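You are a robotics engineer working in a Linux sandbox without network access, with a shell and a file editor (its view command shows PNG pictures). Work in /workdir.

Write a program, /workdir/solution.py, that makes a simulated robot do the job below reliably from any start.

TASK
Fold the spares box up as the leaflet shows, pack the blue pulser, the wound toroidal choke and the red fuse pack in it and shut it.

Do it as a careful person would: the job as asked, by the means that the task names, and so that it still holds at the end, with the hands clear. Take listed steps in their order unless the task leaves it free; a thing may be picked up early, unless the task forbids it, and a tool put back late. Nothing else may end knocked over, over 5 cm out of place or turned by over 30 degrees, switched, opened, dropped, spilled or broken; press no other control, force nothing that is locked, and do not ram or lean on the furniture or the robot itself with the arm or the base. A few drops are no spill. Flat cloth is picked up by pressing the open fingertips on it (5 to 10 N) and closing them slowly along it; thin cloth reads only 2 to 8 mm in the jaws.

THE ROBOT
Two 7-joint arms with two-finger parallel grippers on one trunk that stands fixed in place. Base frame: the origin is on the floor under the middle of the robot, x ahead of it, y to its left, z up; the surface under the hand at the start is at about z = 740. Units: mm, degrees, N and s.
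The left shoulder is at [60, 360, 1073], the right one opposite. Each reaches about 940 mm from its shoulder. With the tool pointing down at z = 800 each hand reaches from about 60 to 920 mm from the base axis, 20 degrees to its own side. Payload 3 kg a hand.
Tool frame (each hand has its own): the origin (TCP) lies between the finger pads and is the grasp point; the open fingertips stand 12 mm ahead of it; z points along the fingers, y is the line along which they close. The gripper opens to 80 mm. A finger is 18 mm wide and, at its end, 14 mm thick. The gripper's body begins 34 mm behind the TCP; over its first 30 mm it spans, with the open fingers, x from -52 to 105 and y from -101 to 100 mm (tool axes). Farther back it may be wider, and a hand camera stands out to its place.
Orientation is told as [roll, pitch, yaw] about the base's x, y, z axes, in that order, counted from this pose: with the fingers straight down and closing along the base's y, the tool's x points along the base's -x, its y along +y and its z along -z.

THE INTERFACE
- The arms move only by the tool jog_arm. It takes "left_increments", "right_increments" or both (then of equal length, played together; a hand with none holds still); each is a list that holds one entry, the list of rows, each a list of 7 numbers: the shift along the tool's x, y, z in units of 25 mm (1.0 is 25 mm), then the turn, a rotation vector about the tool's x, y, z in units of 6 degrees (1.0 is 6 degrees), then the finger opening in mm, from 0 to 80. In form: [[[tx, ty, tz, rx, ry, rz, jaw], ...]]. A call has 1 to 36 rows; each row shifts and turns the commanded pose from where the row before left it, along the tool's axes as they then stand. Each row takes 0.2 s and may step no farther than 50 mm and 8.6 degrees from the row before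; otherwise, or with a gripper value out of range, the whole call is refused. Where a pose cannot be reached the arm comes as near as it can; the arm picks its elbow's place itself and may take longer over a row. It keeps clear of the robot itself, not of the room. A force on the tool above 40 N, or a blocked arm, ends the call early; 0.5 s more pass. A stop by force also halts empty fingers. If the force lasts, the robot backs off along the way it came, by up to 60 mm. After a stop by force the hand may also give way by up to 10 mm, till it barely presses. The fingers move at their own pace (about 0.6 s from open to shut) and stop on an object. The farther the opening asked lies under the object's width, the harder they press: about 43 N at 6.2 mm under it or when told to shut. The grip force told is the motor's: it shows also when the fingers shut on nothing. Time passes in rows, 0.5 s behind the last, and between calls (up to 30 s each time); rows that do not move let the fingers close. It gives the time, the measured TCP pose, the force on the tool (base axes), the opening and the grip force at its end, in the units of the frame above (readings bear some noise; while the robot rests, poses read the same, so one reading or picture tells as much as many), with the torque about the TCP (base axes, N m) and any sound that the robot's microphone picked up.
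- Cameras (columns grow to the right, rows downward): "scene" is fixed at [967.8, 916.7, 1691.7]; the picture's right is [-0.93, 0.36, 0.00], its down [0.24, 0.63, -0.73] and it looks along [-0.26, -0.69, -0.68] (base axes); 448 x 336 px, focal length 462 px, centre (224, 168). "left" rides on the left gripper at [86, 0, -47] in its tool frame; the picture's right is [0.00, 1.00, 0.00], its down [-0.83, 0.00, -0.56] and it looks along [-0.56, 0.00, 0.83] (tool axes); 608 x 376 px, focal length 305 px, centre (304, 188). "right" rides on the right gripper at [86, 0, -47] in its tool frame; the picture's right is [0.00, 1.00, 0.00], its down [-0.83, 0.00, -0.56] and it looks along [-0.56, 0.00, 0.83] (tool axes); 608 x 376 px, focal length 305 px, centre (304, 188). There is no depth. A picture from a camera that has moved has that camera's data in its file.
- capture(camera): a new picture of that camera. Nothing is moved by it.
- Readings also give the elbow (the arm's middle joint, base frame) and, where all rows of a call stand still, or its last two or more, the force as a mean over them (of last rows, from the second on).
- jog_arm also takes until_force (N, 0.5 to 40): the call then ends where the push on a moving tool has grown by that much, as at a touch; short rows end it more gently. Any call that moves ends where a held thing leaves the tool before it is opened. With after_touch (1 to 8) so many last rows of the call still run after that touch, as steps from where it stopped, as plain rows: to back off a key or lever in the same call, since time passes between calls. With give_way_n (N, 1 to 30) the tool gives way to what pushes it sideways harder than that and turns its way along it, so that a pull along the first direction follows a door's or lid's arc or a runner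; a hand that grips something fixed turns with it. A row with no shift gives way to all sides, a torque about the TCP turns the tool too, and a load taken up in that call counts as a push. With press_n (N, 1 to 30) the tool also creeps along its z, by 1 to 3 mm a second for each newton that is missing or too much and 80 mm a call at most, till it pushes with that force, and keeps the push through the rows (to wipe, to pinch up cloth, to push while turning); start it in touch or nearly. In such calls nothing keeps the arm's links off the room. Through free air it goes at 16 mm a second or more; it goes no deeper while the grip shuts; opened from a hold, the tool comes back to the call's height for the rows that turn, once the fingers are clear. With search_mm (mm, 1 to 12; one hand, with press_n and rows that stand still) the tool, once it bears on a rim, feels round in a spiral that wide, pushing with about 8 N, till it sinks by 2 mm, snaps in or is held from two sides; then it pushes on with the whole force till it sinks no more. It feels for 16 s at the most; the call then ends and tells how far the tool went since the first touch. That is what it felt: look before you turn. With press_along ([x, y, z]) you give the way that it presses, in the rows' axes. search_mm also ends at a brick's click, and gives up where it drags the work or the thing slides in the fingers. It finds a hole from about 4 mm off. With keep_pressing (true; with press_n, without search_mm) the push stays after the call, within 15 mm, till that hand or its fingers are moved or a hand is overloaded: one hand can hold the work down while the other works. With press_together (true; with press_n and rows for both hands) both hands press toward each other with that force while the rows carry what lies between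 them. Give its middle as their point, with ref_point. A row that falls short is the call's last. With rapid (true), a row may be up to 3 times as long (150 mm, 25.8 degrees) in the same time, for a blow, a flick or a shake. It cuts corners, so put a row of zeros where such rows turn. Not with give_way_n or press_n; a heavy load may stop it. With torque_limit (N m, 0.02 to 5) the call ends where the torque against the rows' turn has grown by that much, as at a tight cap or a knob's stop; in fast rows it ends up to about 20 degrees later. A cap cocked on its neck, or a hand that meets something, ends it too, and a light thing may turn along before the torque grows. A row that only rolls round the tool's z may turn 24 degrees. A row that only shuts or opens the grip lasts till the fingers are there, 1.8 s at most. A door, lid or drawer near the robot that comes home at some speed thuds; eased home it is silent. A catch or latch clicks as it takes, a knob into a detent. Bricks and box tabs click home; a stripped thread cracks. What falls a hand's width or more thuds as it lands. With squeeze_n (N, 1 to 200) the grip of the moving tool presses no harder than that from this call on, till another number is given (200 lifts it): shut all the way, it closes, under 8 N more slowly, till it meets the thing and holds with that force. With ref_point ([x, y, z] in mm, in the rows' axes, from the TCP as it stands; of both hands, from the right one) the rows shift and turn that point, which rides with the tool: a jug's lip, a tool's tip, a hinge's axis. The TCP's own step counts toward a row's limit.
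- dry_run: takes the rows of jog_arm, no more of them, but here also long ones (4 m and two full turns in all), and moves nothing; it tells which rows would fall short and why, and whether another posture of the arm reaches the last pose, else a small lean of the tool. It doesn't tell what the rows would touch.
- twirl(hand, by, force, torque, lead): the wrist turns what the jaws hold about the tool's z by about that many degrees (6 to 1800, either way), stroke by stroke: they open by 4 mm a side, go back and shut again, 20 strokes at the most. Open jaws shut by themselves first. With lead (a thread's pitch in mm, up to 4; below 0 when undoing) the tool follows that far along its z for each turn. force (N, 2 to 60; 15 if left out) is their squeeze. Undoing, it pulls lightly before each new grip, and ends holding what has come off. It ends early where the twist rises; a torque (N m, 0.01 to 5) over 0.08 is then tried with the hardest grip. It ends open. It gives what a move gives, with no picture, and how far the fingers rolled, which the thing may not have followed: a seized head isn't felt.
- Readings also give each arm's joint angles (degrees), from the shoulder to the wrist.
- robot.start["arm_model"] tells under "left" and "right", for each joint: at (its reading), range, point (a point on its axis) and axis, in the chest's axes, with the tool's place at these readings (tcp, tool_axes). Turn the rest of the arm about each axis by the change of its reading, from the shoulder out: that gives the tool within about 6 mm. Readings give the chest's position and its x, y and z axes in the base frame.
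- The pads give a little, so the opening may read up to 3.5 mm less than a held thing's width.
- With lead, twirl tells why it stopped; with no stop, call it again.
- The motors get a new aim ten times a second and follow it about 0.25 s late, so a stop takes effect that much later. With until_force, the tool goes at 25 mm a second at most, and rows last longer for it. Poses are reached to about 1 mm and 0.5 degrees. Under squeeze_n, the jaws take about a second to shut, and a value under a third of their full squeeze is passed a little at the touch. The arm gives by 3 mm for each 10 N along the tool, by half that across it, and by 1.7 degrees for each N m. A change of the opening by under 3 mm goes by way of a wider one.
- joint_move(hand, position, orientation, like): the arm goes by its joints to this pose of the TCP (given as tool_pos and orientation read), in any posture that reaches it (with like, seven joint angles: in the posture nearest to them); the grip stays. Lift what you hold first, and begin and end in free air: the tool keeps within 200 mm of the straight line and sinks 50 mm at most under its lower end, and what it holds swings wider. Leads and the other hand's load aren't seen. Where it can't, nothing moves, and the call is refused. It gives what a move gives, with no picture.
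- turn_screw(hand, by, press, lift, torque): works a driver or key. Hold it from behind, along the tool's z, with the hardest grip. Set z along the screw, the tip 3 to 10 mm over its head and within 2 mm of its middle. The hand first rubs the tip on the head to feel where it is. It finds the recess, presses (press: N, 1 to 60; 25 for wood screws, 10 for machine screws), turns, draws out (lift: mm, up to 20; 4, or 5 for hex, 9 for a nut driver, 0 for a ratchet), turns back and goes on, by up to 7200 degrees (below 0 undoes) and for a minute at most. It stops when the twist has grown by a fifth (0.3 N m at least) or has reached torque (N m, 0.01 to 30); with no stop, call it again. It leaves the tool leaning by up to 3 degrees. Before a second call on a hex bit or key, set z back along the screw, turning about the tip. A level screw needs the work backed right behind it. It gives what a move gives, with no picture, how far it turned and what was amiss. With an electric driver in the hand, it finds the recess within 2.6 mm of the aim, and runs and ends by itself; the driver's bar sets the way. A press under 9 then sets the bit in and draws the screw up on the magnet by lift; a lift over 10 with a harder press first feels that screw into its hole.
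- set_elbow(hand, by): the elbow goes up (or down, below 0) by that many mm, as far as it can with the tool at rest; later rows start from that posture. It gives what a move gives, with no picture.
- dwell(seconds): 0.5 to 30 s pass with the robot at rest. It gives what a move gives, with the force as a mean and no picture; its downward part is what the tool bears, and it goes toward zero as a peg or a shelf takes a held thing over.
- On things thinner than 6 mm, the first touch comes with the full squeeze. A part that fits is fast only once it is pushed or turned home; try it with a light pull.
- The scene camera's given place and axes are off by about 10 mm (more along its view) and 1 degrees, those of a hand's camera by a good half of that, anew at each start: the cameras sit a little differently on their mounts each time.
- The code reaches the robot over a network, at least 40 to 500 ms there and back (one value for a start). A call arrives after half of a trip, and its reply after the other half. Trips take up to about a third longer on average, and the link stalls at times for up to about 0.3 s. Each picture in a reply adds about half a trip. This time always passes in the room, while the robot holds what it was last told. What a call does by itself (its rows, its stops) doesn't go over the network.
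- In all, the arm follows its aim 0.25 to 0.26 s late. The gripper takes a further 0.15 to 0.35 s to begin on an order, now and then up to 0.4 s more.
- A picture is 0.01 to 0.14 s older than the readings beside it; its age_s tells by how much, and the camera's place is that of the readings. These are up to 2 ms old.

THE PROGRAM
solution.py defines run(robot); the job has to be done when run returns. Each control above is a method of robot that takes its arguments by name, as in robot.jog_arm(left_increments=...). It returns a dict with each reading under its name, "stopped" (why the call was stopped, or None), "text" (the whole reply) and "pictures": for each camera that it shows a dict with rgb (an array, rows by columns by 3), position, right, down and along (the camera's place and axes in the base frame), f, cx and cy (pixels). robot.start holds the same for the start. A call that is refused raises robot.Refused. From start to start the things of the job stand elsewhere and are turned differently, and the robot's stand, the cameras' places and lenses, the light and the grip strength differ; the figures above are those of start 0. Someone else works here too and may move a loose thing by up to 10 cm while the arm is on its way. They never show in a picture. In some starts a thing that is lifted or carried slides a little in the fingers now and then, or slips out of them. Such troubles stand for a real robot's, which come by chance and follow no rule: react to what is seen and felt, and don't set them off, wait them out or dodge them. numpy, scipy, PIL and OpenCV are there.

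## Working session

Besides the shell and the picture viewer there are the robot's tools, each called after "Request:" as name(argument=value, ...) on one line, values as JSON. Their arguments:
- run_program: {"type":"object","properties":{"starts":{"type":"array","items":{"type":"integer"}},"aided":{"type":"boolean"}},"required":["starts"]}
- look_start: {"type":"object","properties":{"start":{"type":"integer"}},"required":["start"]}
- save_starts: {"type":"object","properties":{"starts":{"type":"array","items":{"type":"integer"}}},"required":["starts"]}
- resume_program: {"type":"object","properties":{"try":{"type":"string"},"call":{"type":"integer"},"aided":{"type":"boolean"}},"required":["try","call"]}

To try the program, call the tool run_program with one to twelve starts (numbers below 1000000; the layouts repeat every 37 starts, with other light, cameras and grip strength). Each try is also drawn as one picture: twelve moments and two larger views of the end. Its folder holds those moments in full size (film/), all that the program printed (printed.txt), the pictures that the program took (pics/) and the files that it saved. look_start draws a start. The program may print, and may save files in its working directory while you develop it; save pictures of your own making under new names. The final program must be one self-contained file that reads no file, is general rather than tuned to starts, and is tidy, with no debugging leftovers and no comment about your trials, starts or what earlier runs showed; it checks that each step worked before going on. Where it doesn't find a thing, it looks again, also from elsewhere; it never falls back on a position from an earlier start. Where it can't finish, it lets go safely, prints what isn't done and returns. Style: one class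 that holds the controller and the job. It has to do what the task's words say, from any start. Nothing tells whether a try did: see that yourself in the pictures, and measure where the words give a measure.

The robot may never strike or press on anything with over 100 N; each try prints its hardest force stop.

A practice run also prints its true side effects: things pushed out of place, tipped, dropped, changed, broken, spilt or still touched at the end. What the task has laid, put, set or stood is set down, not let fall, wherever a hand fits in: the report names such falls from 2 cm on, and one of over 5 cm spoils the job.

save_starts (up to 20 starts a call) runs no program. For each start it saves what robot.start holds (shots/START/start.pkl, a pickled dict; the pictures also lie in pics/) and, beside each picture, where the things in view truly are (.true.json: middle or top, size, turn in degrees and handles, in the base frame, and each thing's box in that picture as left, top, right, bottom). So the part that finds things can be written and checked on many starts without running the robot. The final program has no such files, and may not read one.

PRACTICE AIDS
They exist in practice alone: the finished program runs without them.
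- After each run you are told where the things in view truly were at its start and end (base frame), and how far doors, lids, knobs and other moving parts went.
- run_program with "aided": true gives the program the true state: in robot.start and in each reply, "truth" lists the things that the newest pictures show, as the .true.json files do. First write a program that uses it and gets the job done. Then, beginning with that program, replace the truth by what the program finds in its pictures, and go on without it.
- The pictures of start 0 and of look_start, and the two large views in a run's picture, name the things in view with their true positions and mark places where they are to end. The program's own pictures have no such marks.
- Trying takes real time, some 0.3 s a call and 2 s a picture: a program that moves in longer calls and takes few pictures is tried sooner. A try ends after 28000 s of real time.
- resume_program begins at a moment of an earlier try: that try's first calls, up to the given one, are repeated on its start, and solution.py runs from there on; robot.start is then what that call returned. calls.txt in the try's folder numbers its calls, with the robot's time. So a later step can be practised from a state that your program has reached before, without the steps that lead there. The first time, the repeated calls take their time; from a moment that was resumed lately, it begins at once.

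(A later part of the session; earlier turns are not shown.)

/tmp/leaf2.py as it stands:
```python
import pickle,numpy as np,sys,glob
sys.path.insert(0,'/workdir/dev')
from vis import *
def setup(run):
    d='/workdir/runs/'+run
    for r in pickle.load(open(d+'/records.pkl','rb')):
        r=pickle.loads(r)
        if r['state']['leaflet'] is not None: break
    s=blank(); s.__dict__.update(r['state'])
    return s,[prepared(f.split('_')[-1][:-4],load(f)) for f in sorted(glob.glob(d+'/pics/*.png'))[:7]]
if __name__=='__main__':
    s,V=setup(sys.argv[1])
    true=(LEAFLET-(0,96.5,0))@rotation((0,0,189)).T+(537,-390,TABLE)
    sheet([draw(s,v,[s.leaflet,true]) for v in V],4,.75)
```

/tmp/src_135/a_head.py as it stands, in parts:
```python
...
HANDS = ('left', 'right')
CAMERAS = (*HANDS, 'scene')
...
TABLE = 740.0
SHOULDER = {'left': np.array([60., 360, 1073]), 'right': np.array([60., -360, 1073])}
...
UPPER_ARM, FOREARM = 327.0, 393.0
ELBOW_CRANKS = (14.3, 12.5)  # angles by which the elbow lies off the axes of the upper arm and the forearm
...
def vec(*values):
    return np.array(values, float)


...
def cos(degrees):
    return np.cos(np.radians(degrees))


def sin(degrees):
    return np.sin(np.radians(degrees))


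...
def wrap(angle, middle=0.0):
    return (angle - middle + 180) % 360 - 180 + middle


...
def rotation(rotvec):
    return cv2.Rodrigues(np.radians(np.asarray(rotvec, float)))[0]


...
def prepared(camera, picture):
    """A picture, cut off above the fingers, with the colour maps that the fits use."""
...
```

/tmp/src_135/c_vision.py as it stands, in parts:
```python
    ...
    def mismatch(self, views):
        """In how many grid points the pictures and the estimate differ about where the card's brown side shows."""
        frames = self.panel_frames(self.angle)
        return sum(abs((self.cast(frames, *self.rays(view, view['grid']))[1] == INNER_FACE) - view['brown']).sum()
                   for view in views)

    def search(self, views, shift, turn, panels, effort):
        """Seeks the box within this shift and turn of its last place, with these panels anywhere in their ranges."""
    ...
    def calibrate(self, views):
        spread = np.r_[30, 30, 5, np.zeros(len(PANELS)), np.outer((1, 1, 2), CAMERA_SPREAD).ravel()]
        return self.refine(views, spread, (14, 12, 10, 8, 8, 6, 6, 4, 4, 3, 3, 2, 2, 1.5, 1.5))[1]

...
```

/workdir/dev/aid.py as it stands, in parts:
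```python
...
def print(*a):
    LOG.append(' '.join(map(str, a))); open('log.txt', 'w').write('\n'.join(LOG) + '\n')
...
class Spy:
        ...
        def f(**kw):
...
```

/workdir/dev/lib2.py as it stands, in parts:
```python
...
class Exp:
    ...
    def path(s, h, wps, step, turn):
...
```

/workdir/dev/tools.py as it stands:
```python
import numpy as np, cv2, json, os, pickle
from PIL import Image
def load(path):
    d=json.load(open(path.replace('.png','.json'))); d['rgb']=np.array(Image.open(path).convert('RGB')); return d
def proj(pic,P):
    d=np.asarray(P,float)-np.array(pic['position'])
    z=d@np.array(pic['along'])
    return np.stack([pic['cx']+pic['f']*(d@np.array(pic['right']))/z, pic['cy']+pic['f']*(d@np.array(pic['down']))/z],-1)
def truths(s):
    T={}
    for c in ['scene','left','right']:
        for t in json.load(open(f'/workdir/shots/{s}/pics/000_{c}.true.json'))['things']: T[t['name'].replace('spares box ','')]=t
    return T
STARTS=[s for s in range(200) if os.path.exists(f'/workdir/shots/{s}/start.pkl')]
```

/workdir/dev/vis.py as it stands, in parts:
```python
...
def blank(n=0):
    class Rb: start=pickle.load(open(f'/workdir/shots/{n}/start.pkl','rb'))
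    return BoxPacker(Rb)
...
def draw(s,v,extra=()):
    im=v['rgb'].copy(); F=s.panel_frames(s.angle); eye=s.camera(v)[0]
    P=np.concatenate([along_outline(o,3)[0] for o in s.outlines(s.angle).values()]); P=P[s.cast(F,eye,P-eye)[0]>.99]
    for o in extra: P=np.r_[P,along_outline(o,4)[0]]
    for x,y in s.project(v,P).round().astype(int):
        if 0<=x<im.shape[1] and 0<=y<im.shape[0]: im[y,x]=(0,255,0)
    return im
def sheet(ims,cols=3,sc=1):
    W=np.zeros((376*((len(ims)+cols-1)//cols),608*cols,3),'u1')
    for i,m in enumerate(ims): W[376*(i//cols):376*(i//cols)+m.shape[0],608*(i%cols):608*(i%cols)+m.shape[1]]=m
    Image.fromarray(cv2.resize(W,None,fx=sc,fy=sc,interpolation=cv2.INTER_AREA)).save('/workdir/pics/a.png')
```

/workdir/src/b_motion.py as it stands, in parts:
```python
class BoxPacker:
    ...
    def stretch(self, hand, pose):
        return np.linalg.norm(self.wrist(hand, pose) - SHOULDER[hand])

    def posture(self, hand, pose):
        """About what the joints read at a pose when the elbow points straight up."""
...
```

```bash
cd /workdir && sed -n 255,335p src/d_job.py; cat dev/F; ls shots | wc -l; ls runs | wc -l
```

```text
    def raise_lid(self):
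        """Folds the back wall: one hand holds a side down while the other swings the lid up by its flap.

        That opens the flap's crease, so the flap is bent over again on the way back.
        """
        hand, holder, room = self.lid_hand, self.tray_hand, self.crowding(0)
        top, top_lean = 96 - 12 * room, 30 - 16 * room
        hold_lean = 16 + 12 * room + self.crowding(1) * (-14 if self.lid_is_far() else 7)
        now = max(0, self.angle['back wall'] + .75 * self.angle['lid'] - 2)

        def at(angle, lean, **more):
            radius = FLAP_Y - WALL_Y + 2 * ramp(angle, 25, top)
            tip = vec(WALL_Y, CARD / 2) + radius * heading(angle) + 19 * heading(90 + lean)
            return to(-46, *tip, lx=0, ly=-lean, **more)

        self.station({hand: dict(at(now, 0), y=at(now, 0)['y'] + 8, az=180, jaw=60),
                      holder: to(SIDE_X, -51, az=-90, lx=0, ly=-hold_lean, jaw=40)})
        self.move({hand: [to(z=at(now, 0)['z'], n=5), at(now, 0, jaw=0, n=6)],
                   holder: [to(z=33, n=5), to(jaw=0, n=6), to(z=26, n=3)]})
        self.free_z = 200.0
        swing = [at(a, top_lean * ramp(a, 25, top)) for a in np.linspace(now + 6, top, 19)]
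        with contextlib.suppress(InterruptedError):  # a swing that is cut short still has to be eased back
            self.go(hand, *swing, to(n=17), resumes=1)
        pose = self.place(hand)
        back = [at(*stage) for stage in np.linspace((azimuth(pose[1:3] - (WALL_Y, 0)) - 9, -pose[5]), (14, 47), 17)]
        self.go(hand, *back, to(n=11), *back[:-6:-1], at(34, 36, n=3), at(30, 12, n=6),
                to(jaw=60, n=4), to(z=self.free_z, n=3))
        self.go(holder, to(z=33, n=2), to(jaw=40, n=3))

    def fold_flap(self):
        self.step('folding the flap', lambda: self.angle['flap'] > 52,
                  lambda: self.fold_panel('flap', 112, 15, (53, -103), 11), {'flap': 64})

    def fold_lid(self):
        self.bring_in_reach(self.slide_tray, [(-134, 200, 180, 0, 0), (-15, 332, 90, -14, 0)],
                            [(134, 200, 0, 0, -12), (47, 192, 0, 16, 0), (0, -EAR_Y, 0, 0, 0)], -70, 0)
        self.fold_flap()
        room = self.crowding(0)
        for wing, lean, hold_at in (('left wing', 11 + 5 * room, (124, -8 - 25 * room)),
                                    ('right wing', 11, (-124, 22 * room))):
            self.step('folding a wing', lambda: self.angle[wing] > 87,
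                      lambda: self.fold_panel(wing, 178, lean, hold_at, lean), {wing: 95})
        self.fold_flap()
        self.bring_in_reach(self.slide_tray, [(-35, 283, 180, 0, 0), (-25, 290, 90, 0, 12)],
                            [(25, -120, -90, 0, -18)], 15, 30)

    def fold_tray(self):
        lid_places = [(-145, 0, 180, 0, 0), (90, 107, 90, 0, 12), (-90, 107, 90, 0, 12)]
        tray_places = [(145, 0, 0, 0, 0), (-90, -107, -90, 0, -12), (90, -107, -90, 0, -12), (0, -165, 0, 0, -15)]
        self.bring_in_reach(self.slide_blank, lid_places, tray_places, 40, HIGH_Z)
        self.fold_sides()
        self.fold_ears()
        self.fold_front()

    # ------------------------------------------------------------------ packing

    def obstacles(self, part=None, back_wall=None):
        """Points on the other parts, on the leaflet and, with its back wall at that angle, on the box."""
        outlines = [rectangle(centre, yaw, size, TABLE + size[2])
                    for name, (centre, yaw, size) in self.parts.items() if name != part]
        if back_wall is not None:
            outlines += self.outlines(dict(self.angle, **{'back wall': back_wall})).values()
        outlines += list(np.linspace(self.leaflet[:2], self.leaflet[:1:-1], 12))
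        return np.concatenate([along_outline(outline, 15)[0] for outline in outlines])

    def clearance(self, hand, pose, points):
        """The least gap between these points and the hand or forearm. Shut jaws are taken to hold a part."""
        axes, span = self.tool_axes(pose), pose[6] / 2 + FINGER_END
        fingers = ((-FINGER, FINGER), (-span, span), (4, 46)) if pose[6] else ((-32, 32), (-42, 42), (-4, 46))
        knuckles = (-FINGER, FINGER), (-span - 14, span + 14), (30, 46)
        boxes = np.array(HAND_BOXES + [fingers, knuckles])
        outside = abs(((points - pose[:3]) @ axes * (1, 1, -1))[:, None] - boxes.mean(2)) - np.ptp(boxes, axis=2) / 2
        gap = (np.linalg.norm(np.maximum(outside, 0), axis=2) + np.minimum(outside.max(2), 0)).min()
        wrist = self.wrist(hand, pose)
        forearm = unit(SHOULDER[hand] - wrist)
        nearest = wrist + np.outer(np.clip((points - wrist) @ forearm, -50, 400), forearm)
        to_own_shoulder = (np.linalg.norm((vec(wrist, pose[:3]) - SHOULDER[hand])[:, :2], axis=1) - (0, 70)).min()
        return min(gap, np.linalg.norm(points - nearest, axis=1).min() - 70, (to_own_shoulder - 250) / 3)

    def cheapest(self, options, points, room):
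        """Of options (cost, hand, poses), the best once a lack of room around the poses is added to the cost."""
#!/bin/bash
cd /workdir; export OMP_NUM_THREADS=1 OPENBLAS_NUM_THREADS=1
L=${1:-1,4,5,10,13,14,15,16,19,20,21,22,23,25,26,27,28,31,33,35,44}
python3 dev/fake.py $(echo $L | tr , '\n' | awk 'NR%2' | paste -sd,) > /tmp/f1 2>&1 &
python3 dev/fake.py $(echo $L | tr , '\n' | awk 'NR%2==0' | paste -sd,) > /tmp/f2 2>&1; wait; cat /tmp/f1 /tmp/f2 | sort -n
39
307
```

```bash
cd /workdir && cat > /tmp/fb.py <<'E'
import sys,glob,pickle,time,os
sys.path.insert(0,'/workdir/dev')
from vis import *
def truth(d):
    r=pickle.loads(pickle.load(open(d+'/records.pkl','rb'))[0]); b=r['T']['spares box']; return vec(*b['centre'][:2]),b['yaw']
def views(d): return [prepared(f.split('_')[-1][:-4],load(f)) for f in sorted(glob.glob(d+'/pics/000_*.png'))]
if __name__=='__main__':
    d='/workdir/runs/'+sys.argv[1]; V=views(d); c,y=truth(d); s=blank(); print(c,y)
    t=time.time()
    for s.yaw in (0,90,180,270):
        s.origin=vec(580,0,TABLE); m=s.search(V,280,55,(),12); print(m,s.yaw,s.origin)
    print(time.time()-t)
    s.origin=vec(*c,TABLE); s.yaw=y; print('true',s.mismatch(V), s.search(V,30,8,(),6))
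    sheet([draw(s,v) for v in V],3,.8)
E
python3 /tmp/fb.py 135_start280
```

```text
[513.  12.] -72.0
529.6291555434342 -54.98679528724188 [515.2 -18.2 740. ]
350.04168683535084 108.1652504615871 [616.5  48.4 740. ]
495.0132893584442 125.45319391234409 [608.2  53.7 740. ]
351.6667272823618 286.4659870620461 [509.4  24.2 740. ]
2.426750421524048
true 351.17386 326.42214334233427
```

View /workdir/pics/a.png

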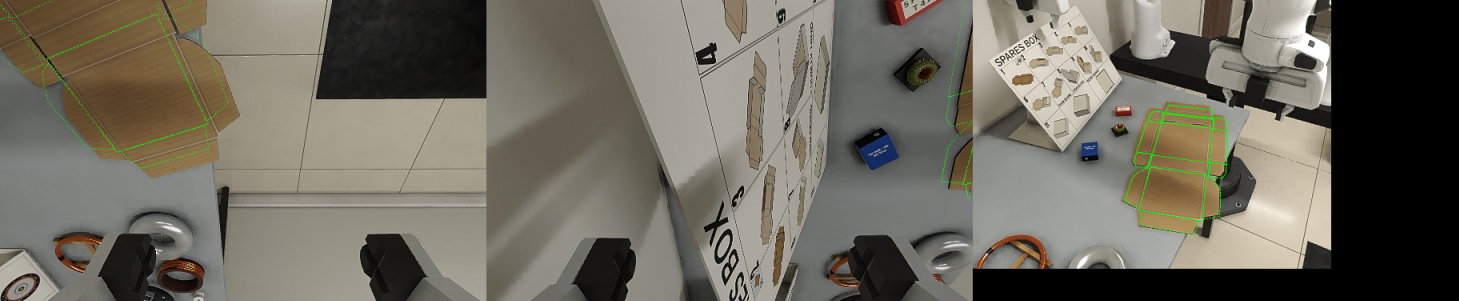

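```bash
cd /workdir && cat > /tmp/fb2.py <<'E'
import sys; sys.path.insert(0,'/tmp')
from fb import *
d='/workdir/runs/'+sys.argv[1]; V=views(d); ims=[]
c,y=truth(d); s=blank();s.origin=vec(*c,TABLE); s.yaw=y
for v in V:
    im=draw(s,v)
    for (x,y),b in zip(v['grid'],v['brown']):
        if b>.15: cv2.circle(im,(int(x),int(y)),1,(int(255*b),0,int(255*(1-b))),-1)
    ims.append(im)
sheet(ims,3,.9)
E
python3 /tmp/fb2.py 135_start280
```

```text
(no output)
```

View /workdir/pics/a.png

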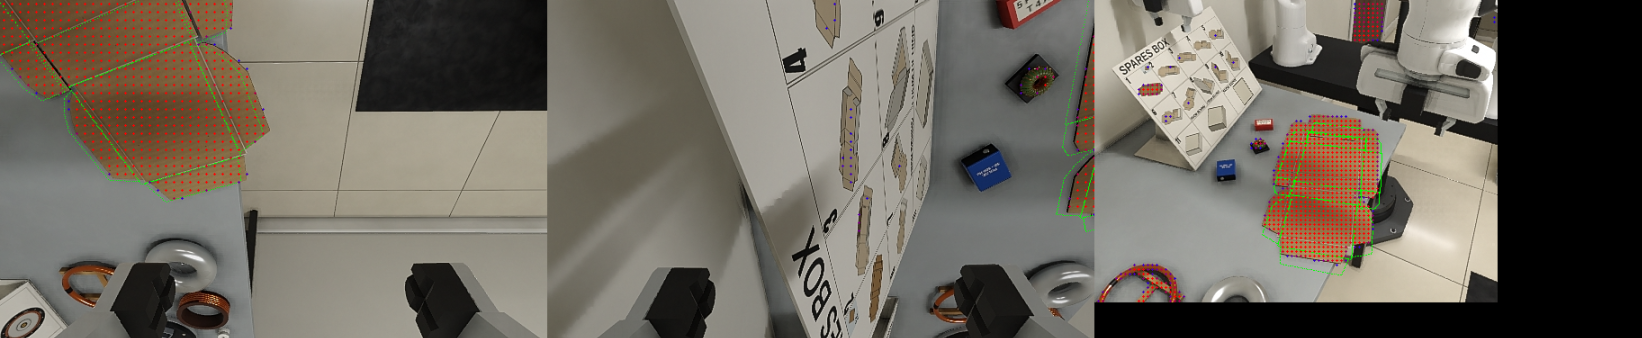

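```bash
cd /workdir && cat > /tmp/fb3.py <<'E'
import sys; sys.path.insert(0,'/tmp')
from fb import *
D={}
for d in sorted(glob.glob('/workdir/runs/*_start*')):
    if os.path.exists(d+'/records.pkl') and len(glob.glob(d+'/pics/000_*.png'))==3 and re.fullmatch(r'\d+_start\d+',os.path.basename(d)):
        try:
            r=pickle.loads(pickle.load(open(d+'/records.pkl','rb'))[0])
            if r['state']['leaflet'] is None and 'spares box' in r['T']: D[int(d.split('start')[-1])]=d
        except Exception as e: pass
L=sorted(D,reverse=True)[int(sys.argv[1])::2]
for n in L:
    d=D[n]; V=views(d); c,y=truth(d); s=blank(); R=[]
    t=time.time()
    for yaw in (0,90,180,270):
        s.camera_fix={k:np.zeros(7) for k in CAMERAS}; s.yaw=yaw
        s.origin=vec(580,0,TABLE); m=s.search(V,280,55,(),12)
        sh=s.calibrate(V); R.append((m,s.mismatch(V),-sh,abs(wrap(s.yaw-y))<10 and np.linalg.norm(s.origin[:2]-c)<40))
    R=np.array(R); ok=R[:,3]>0
    print(n,n%37,'margins',(R[~ok,:3].min(0)-R[ok,:3].min(0)).round(2).tolist() if ok.any() else 'NONE',round(time.time()-t,1),flush=True)
E
export OMP_NUM_THREADS=1 OPENBLAS_NUM_THREADS=1; (timeout 500 python3 /tmp/fb3.py 0 > /tmp/o1 2>&1 &  timeout 500 python3 /tmp/fb3.py 1 > /tmp/o2 2>&1; wait); cat /tmp/o1 /tmp/o2 | wc -l; cat /tmp/o1 /tmp/o2 | tr -d '[],' | sort -k4 -g | head -12;  echo; cat /tmp/o1 /tmp/o2 | tr -d '[],' | sort -k5 -g | head -12
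```

```text
123
62 25 margins NONE 4.0
280 21 margins -1.63 138.0 0.32 4.2
287 28 margins 14.72 162.96 0.36 4.0
295 36 margins 17.36 138.38 0.38 4.0
13 13 margins 28.01 150.17 0.29 4.1
276 17 margins 30.0 196.22 0.34 4.2
291 32 margins 34.86 114.46 0.31 4.0
5 5 margins 35.54 148.77 0.31 4.1
138 27 margins 36.24 160.73 0.23 4.5
289 30 margins 40.6 142.76 0.34 4.1
18 18 margins 44.82 130.86 0.34 4.2
50 13 margins 45.28 163.46 0.24 4.0

62 25 margins NONE 4.0
164 16 margins 96.85 102.96 0.27 4.5
20 20 margins 63.39 111.67 0.28 4.1
150 2 margins 93.18 114.0 0.29 4.8
291 32 margins 34.86 114.46 0.31 4.0
183 35 margins 54.05 119.73 0.31 4.6
281 22 margins 70.28 120.78 0.29 4.1
262 3 margins 78.79 122.32 0.3 4.1
204 19 margins 110.22 125.04 0.36 4.7
340 7 margins 53.97 125.75 0.3 4.2
292 33 margins 64.87 125.81 0.29 4.1
51 14 margins 69.05 129.84 0.29 4.0
```

```bash
cd /workdir && ls -d runs/*start62; r=$(ls -d runs/*start62 | tail -1); python3 /tmp/fb.py $(basename $r); python3 /tmp/fb2.py $(basename $r)
```

```text
runs/097_start62
[556.  15.] -91.0
579.7138196658624 -54.93951999686783 [539.3 -62.2 740. ]
258.18450077328583 102.09076352967405 [653.7 -25.1 740. ]
580.3755373714922 125.12085724815135 [615.1 -13.3 740. ]
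162.31659996180082 280.7250810214419 [528.6 -44.5 740. ]
2.499354839324951
true 724.31775 414.4595538579359
```

View /workdir/pics/a.png

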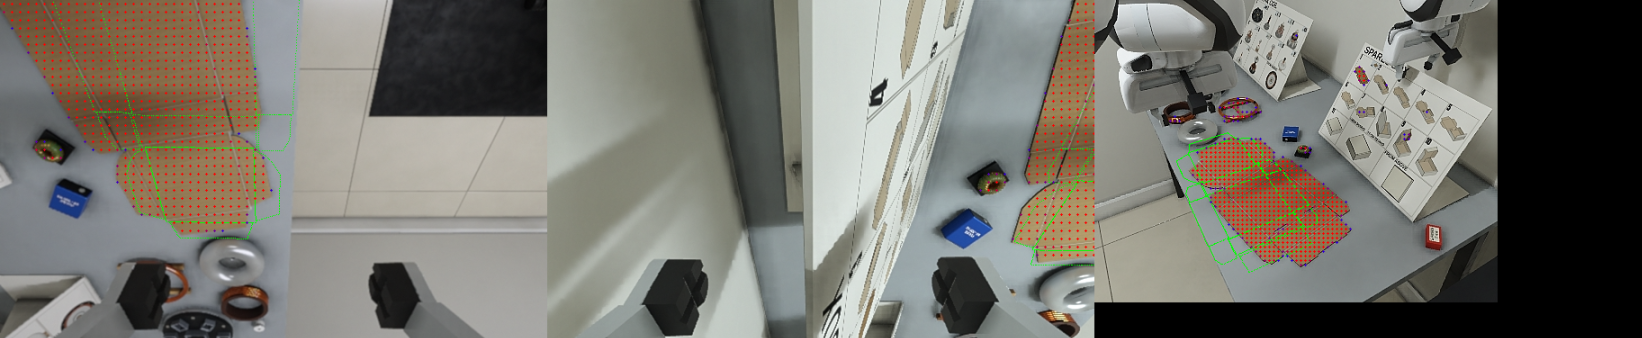

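```bash
cd /workdir && cat /tmp/leaf3.py; cat /tmp/leaf.py; cat dev/ed.py; dev/S 135_start280 | head -40
```

```text
import sys,os,json; os.environ['OMP_NUM_THREADS']=os.environ['OPENBLAS_NUM_THREADS']='1'
sys.path.insert(0,'/tmp')
from leaf2 import *
from multiprocessing import Pool
cv2.setNumThreads(1)
def truth(n):
    for f in glob.glob(f'/workdir/shots/{n%37}/pics/*.true.json'):
        J=json.load(open(f)); J=J if isinstance(J,list) else next(v for v in J.values() if isinstance(v,list))
        for t in J:
            if t['name']=='leaflet': return t
    for f in sorted(glob.glob('/workdir/runs/1*/records.pkl')):
        if int(f.split('start')[1].split('/')[0])%37==n%37:
            T=pickle.loads(pickle.load(open(f,'rb'))[-1])['T']
            if 'leaflet' in T: return T['leaflet']
rim, directions = along_outline(LEAFLET, 40)
inward = np.cross(unit(np.cross(directions[0], -directions[-1])), directions)
def job(run):
    try: s,V=setup(run)
    except Exception as e: return
    t=truth(int(run.split('start')[1]))
    if t is None or len(V)<7: return
    foot=rotation((0,0,t['yaw']))@(0,-96.5,0)+(*t['centre'][:2],TABLE)
    F=[cv2.morphologyEx(v['light'], cv2.MORPH_CLOSE, np.ones((5, 5))) for v in V]
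    gap=14; places=vec(0,290,0)+np.mgrid[-300:300:gap,-130:130:gap,:1].reshape(3,-1).T
    out=[];near=[];meta=[]
    for yaw in range(0,360,4):
        axes=rotation((0,0,yaw)); sc=np.zeros((4,len(places)))
        bands=[(places[:, None] + rim + inward * step) @ axes.T + s.origin for step in (gap, -gap)]
        for v,light in zip(V,F):
            inner, outer = (s.project(v, b) for b in bands)
            framed = ((outer > 0) & (outer < light.shape[::-1])).all(2)
            li=sample(light, inner); rise = li - sample(light, outer)
            sc[0]+=(framed * np.clip(np.where(rim[:, 2] > 60, abs(rise) / 2, rise) - .04, -.1, .15)).sum(1)
            fi=((inner > 0) & (inner < light.shape[::-1])).all(2)
            med=v.setdefault('med',np.median(light)) if 'med' not in v else v['med']
            sc[1]+=(fi*ramp(li-med,-.2,-.6)).sum(1)
            sc[2]+=(fi*ramp(abs(sample(v['warmth'],inner)),.3,.5)).sum(1)
            sc[3]+=(fi*np.minimum(abs(li-np.roll(li,1,1)),.3)).sum(1)
        out.append(sc); near.append((np.linalg.norm(places@axes.T+s.origin-foot,axis=1)<35)*(abs(wrap(yaw-t['yaw']))<6))
    return run,np.concatenate(out,1).astype('f4'),np.concatenate(near)
if __name__=='__main__':
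    runs=[d.split('/')[-1] for p in ('103','109','115','118','126','135') for d in sorted(glob.glob(f'/workdir/runs/{p}*'))]
    R=[r for r in Pool(2).map(job,runs) if r]; pickle.dump(R,open('/tmp/leaf3.pkl','wb')); print(len(R),len(runs))
import pickle,numpy as np,sys,glob
sys.path.insert(0,'/workdir/dev')
from vis import *
out=[]
for pre in sys.argv[1:]:
  for d in sorted(glob.glob(f'/workdir/runs/{pre}*')):
    try: RR=pickle.load(open(d+'/records.pkl','rb'))
    except Exception: continue
    if len(RR)<150: continue
    r=pickle.loads(RR[40]); s=blank(); s.__dict__.update(r['state']); T=r['T']
    if 'leaflet' not in T or s.leaflet is None: continue
    true=(LEAFLET-(0,96.5,0))@rotation((0,0,T['leaflet']['yaw'])).T+(*T['leaflet']['centre'][:2],TABLE)
    rel=(true[:2].mean(0)-s.first_origin)@rotation((0,0,T['leaflet']['yaw']))
    out.append(f"{d.split('/')[-1].replace('start','')}:{np.linalg.norm(true-s.leaflet,axis=1).max():.0f}({rel[0]:.0f},{rel[1]:.0f},{wrap(T['leaflet']['yaw'],180):.0f})")
print(' '.join(out))
import glob
def rep(a,b,n=1):
    hits=[(p,open(p).read()) for p in glob.glob('/workdir/src/[a-e]_*.py')]; c=sum(t.count(a) for p,t in hits)
    assert c==n,(a,c)
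    for p,t in hits:
        if a in t: open(p,'w').write(t.replace(a,b))
== 135_start280
  #125 roll_front t297 B[12.6 -67.8 4.9] F[0 0 1] w9 | box=[-2 8]0t1 WT=89 // stopped in row 1 (right hand): the held thing left the tool
  #212 fit // q0.75 err[0.3 1.3 0.9] LW108/98
  #233 travel t553 B[123.7 -70.1 187.6] F[-1 0 0] w66 | // the right forearm leant on something, up to 34 N // stopped in row 3 (right hand): the arm was blocked (forearm on something outside)
  left q[-3. -27. -7. 149. -4. 58. -77.] e[-14. 366. 1391.] right q[44. -28. -18. 173. -30. 21. -46.] e[17. -434. 1386.]
  packing the blue pulser: a hand was stopped
  #240 travel t561 B[134.5 -79. 161.1] F[1 1 0] w66 | box=[0 0]-0t0 // the right forearm leant on something, up to 24 N // stopped in row 3 (right hand): the arm was blocked (forearm on something outside)
  left q[-3. -27. -7. 149. -4. 58. -77.] e[-14. 366. 1391.] right q[49. -24. -31. 174. -49. 16. -50.] e[46. -437. 1389.]
  packing the blue pulser: a hand was stopped
  #241 let_go t562 A[-422.3 215.5 298.6] F[1 0 0] w70 | // the right forearm leant on something, up to 13 N
  #242 let_go t564 B[134.9 -78.9 161. ] F[1 0 0] w70 | // the right forearm leant on something, up to 15 N
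  #243 rise t566 A[-422.3 215.5 298.6] F[0 0 0] w70 B[134.9 -78.9 161. ] F[0 -1 0] w70 | // the right forearm leant on something, up to 15 N
  #247 travel t569 B[141.4 -81.7 150.8] F[1 0 0] w66 | box=[-1 0]-0t0 // the right forearm leant on something, up to 43 N // stopped in row 3 (right hand): the arm was blocked (forearm on something outside)
  left q[-3. -27. -7. 149. -4. 58. -77.] e[-14. 366. 1391.] right q[50. -23. -36. 174. -56. 14. -53.] e[56. -437. 1389.]
  packing the blue pulser: a hand was stopped
  #248 let_go t570 A[-421.9 217.6 298.7] F[0 -1 0] w70 | // the right forearm leant on something, up to 10 N
  #249 let_go t572 B[141.3 -81.3 151.2] F[-1 -1 0] w70 | // the right forearm leant on something, up to 10 N
  #250 rise t573 A[-421.1 217.7 298.6] F[0 0 0] w70 B[141.4 -81.2 151.2] F[1 0 0] w70 | // the right forearm leant on something, up to 8 N
  #254 travel t577 B[135.8 -82.3 142.4] F[1 0 0] w65 | box=[0 0]-0t0 // the right forearm leant on something, up to 125 N // stopped in row 3 (right hand): the arm was blocked
  left q[-3. -27. -7. 149. -4. 58. -77.] e[-10. 366. 1396.] right q[53. -20. -38. 173. -60. 14. -54.] e[73. -430. 1392.]
  packing the blue pulser: a hand was stopped
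  #261 travel t584 B[136.6 -82.9 146. ] F[0 0 1] w65 | box=[-1 0]-0t0 // the right forearm leant on something, up to 19 N // stopped in row 3 (right hand): the arm was blocked (forearm on something outside)
  left q[-3. -27. -7. 149. -4. 58. -77.] e[-10. 366. 1396.] right q[54. -22. -39. 173. -59. 15. -57.] e[67. -436. 1388.]
  packing the blue pulser: a hand was stopped
  left q[-3. -27. -7. 149. -4. 58. -77.] e[-10. 366. 1396.] right q[55. -20. -38. 172. -60. 15. -58.] e[72. -428. 1394.]
  packing the blue pulser: a hand was stopped
  Stopped, since packing the blue pulser did not work. Not done: packing the parts, shutting the box.
  end LS88 RS89 RF90 RB87 LF90 LB88 WT83 IW96 FW90 FL66 LW98 RW98 BW29 LID0
```

```bash
cd /workdir && cat > /tmp/st.py <<'E'
import sys,pickle,glob; sys.path.insert(0,'/workdir/dev')
from vis import *
s=blank()
for pre in sys.argv[1:]:
  for d in sorted(glob.glob(f'/workdir/runs/{pre}*')):
    try: RR=[pickle.loads(r) for r in pickle.load(open(d+'/records.pkl','rb'))]
    except Exception: continue
    out=[]
    for h in HANDS:
        S=[(s.stretch(h,r['state']['aim'][h]),r['n']) for r in RR[3:]]
        m=min(S); r=next(r for r in RR if r['n']==m[1]); out.append(f"{h} {m[0]:.0f} #{m[1]} {r['state']['aim'][h][:6].round().astype(int).tolist()}")
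    print(d.split('/')[-1],*out)
print(RR[5].keys())
E
python3 /tmp/st.py 135 126
```

```text
135_start259 left 308 #212 [430, 340, 973, 139, 0, 0] right 307 #298 [459, -149, 807, 229, -17, -9]
135_start260 left 308 #188 [430, 340, 973, 89, 0, 0] right 302 #274 [315, 3, 807, 179, -18, -10]
135_start261 left 246 #7 [379, 272, 890, 137, 0, 0] right 313 #280 [354, -13, 807, 227, -12, -14]
135_start262 left 296 #215 [430, 340, 940, 123, 0, 0] right 330 #298 [426, -61, 807, 213, -14, -12]
135_start264 left 322 #187 [460, 318, 940, 116, -1, -1] right 295 #255 [405, -91, 807, 207, -14, -12]
135_start265 left 296 #216 [430, 340, 940, 122, 0, 0] right 298 #284 [400, -83, 807, 212, -14, -12]
135_start267 left 308 #221 [430, 340, 973, 138, 0, 0] right 304 #303 [451, -142, 807, 228, -17, -9]
135_start277 left 320 #189 [459, 324, 940, 133, -1, -1] right 299 #252 [382, -60, 807, 222, -13, -12]
135_start280 left 296 #227 [430, 340, 940, 110, 0, 0] right 188 #247 [355, -203, 891, 301, -16, -5]
135_start281 left 295 #259 [404, 275, 978, 108, 0, 0] right 249 #288 [331, -78, 807, 206, -13, -14]
135_start289 left 318 #209 [457, 316, 940, 104, -1, 0] right 269 #290 [322, -40, 807, 194, -15, -14]
135_start293 left 308 #223 [430, 340, 973, 144, 0, 0] right 317 #303 [482, -167, 807, 234, -18, -9]
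126_start277 left 323 #191 [430, 340, 1007, 133, 0, 0] right 299 #251 [401, -82, 807, 223, -14, -11]
126_start281 left 295 #340 [404, 275, 978, 108, 0, 0] right 253 #369 [334, -75, 807, 205, -13, -14]
126_start282 left 308 #186 [430, 340, 973, 109, 0, 0] right 283 #261 [387, -87, 807, 199, -15, -12]
126_start283 left 323 #194 [430, 340, 1007, 29, 0, 0] right 339 #256 [395, -11, 807, 210, -13, -14]
126_start285 left 320 #189 [458, 314, 940, 102, -1, 0] right 275 #269 [335, -42, 807, 192, -15, -14]
126_start287 left 296 #181 [430, 340, 938, 106, 0, 0] right 262 #280 [319, -167, 829, 267, 1, 10]
126_start288 left 308 #226 [430, 340, 973, 161, 0, 0] right 305 #269 [437, -162, 820, 216, -8, -6]
126_start289 left 318 #239 [456, 315, 940, 104, -1, 0] right 322 #96 [365, -20, 870, 283, -16, -4]
126_start290 left 296 #188 [430, 340, 940, 115, 0, 0] right 237 #106 [311, -79, 870, 294, -15, -7]
126_start291 left 296 #259 [430, 340, 940, 71, 0, 0] right 350 #293 [527, -195, 807, 251, -16, -14]
126_start292 left 296 #191 [430, 340, 940, 113, 0, 0] right 239 #271 [312, -74, 807, 202, -14, -15]
126_start293 left 287 #170 [430, 340, 904, 146, 0, 0] right 297 #331 [475, -202, 807, 237, -18, -10]
dict_keys(['n', 'state', 'T', 'pics', 'true', 'meas', 'q'])
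```

```bash
cd /workdir && cat > /tmp/st.py <<'E'
import sys,pickle,glob; sys.path.insert(0,'/workdir/dev')
from vis import *
s=blank()
def eo(h,p):
    az,lift=s.posture(h,p)[:2]; return -UPPER_ARM*sin(lift+ELBOW_CRANKS[0])*sin(az)
def act(h,q):
    side=np.sign(SHOULDER[h][1]); R=rotation((0,0,-side*q[0]))@rotation((0,q[1],0))@rotation((0,0,-side*q[2])); e=R@(UPPER_ARM*sin(ELBOW_CRANKS[0]),0,UPPER_ARM*cos(ELBOW_CRANKS[0])); return side*e[1]
for pre in sys.argv[1:]:
  for d in sorted(glob.glob(f'/workdir/runs/{pre}*')):
    try: RR=[pickle.loads(r) for r in pickle.load(open(d+'/records.pkl','rb'))]
    except Exception: continue
    out=[]
    for h in HANDS:
        S=[(eo(h,r['state']['aim'][h]),r['n'],act(h,r['q'][h])) for r in RR[3:]]
        m=max(S); a=max(S,key=lambda x:x[2]); out.append(f"{h} pred {m[0]:.0f}/{m[2]:.0f} #{m[1]} act {a[0]:.0f}/{a[2]:.0f} #{a[1]}")
    print(d.split('/')[-1],*out)
E
python3 /tmp/st.py 135 126
```

```text
135_start259 left pred 3/63 #212 act -2/74 #213 right pred 5/-17 #174 act -1/-12 #186
135_start260 left pred 3/-28 #188 act -96/-7 #37 right pred -11/-11 #221 act -25/-6 #218
135_start261 left pred 12/19 #9 act -38/28 #44 right pred 5/14 #174 act 5/14 #174
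135_start262 left pred 5/2 #216 act -56/10 #46 right pred 4/12 #180 act 4/12 #180
135_start264 left pred 4/-5 #188 act -13/0 #190 right pred -5/5 #232 act -5/5 #232
135_start265 left pred 5/25 #217 act -13/27 #218 right pred 5/-17 #177 act -7/-6 #202
135_start267 left pred 3/57 #221 act -2/67 #222 right pred 4/-8 #183 act -1/-6 #184
135_start277 left pred 4/-22 #190 act 3/48 #65 right pred -37/-37 #248 act -37/-37 #248
135_start280 left pred 5/2 #228 act -13/7 #229 right pred 43/76 #239 act 28/79 #242
135_start281 left pred 31/2 #260 act 19/6 #259 right pred 5/48 #255 act 5/48 #255
135_start289 left pred 4/17 #210 act -13/22 #212 right pred 4/13 #173 act 4/13 #173
135_start293 left pred 3/25 #223 act -13/35 #225 right pred 4/23 #189 act 4/23 #189
126_start277 left pred 4/9 #191 act -10/76 #54 right pred -34/-27 #247 act -34/-27 #247
126_start281 left pred 31/-8 #341 act -4/-5 #339 right pred 5/22 #337 act 5/22 #337
126_start282 left pred 3/25 #186 act -13/34 #188 right pred -16/-11 #189 act -16/-11 #189
126_start283 left pred 4/17 #194 act -28/31 #125 right pred 4/25 #183 act 4/25 #183
126_start285 left pred 4/9 #190 act -13/14 #192 right pred -14/-0 #193 act -14/-0 #193
126_start287 left pred 5/-30 #182 act -13/-4 #289 right pred 4/-1 #193 act 4/-1 #193
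126_start288 left pred 3/22 #226 act -13/33 #228 right pred 4/-3 #187 act -3/20 #266
126_start289 left pred 5/43 #193 act -9/78 #195 right pred 5/-20 #197 act 4/18 #169
126_start290 left pred 5/2 #189 act -13/6 #190 right pred 4/7 #266 act 4/7 #266
126_start291 left pred 5/56 #260 act -13/57 #261 right pred 5/9 #229 act -64/16 #188
126_start292 left pred 5/-18 #192 act -13/-11 #193 right pred 2/-7 #267 act -2/-5 #194
126_start293 left pred 4/6 #171 act -13/18 #208 right pred -13/-31 #322 act -53/2 #192
```

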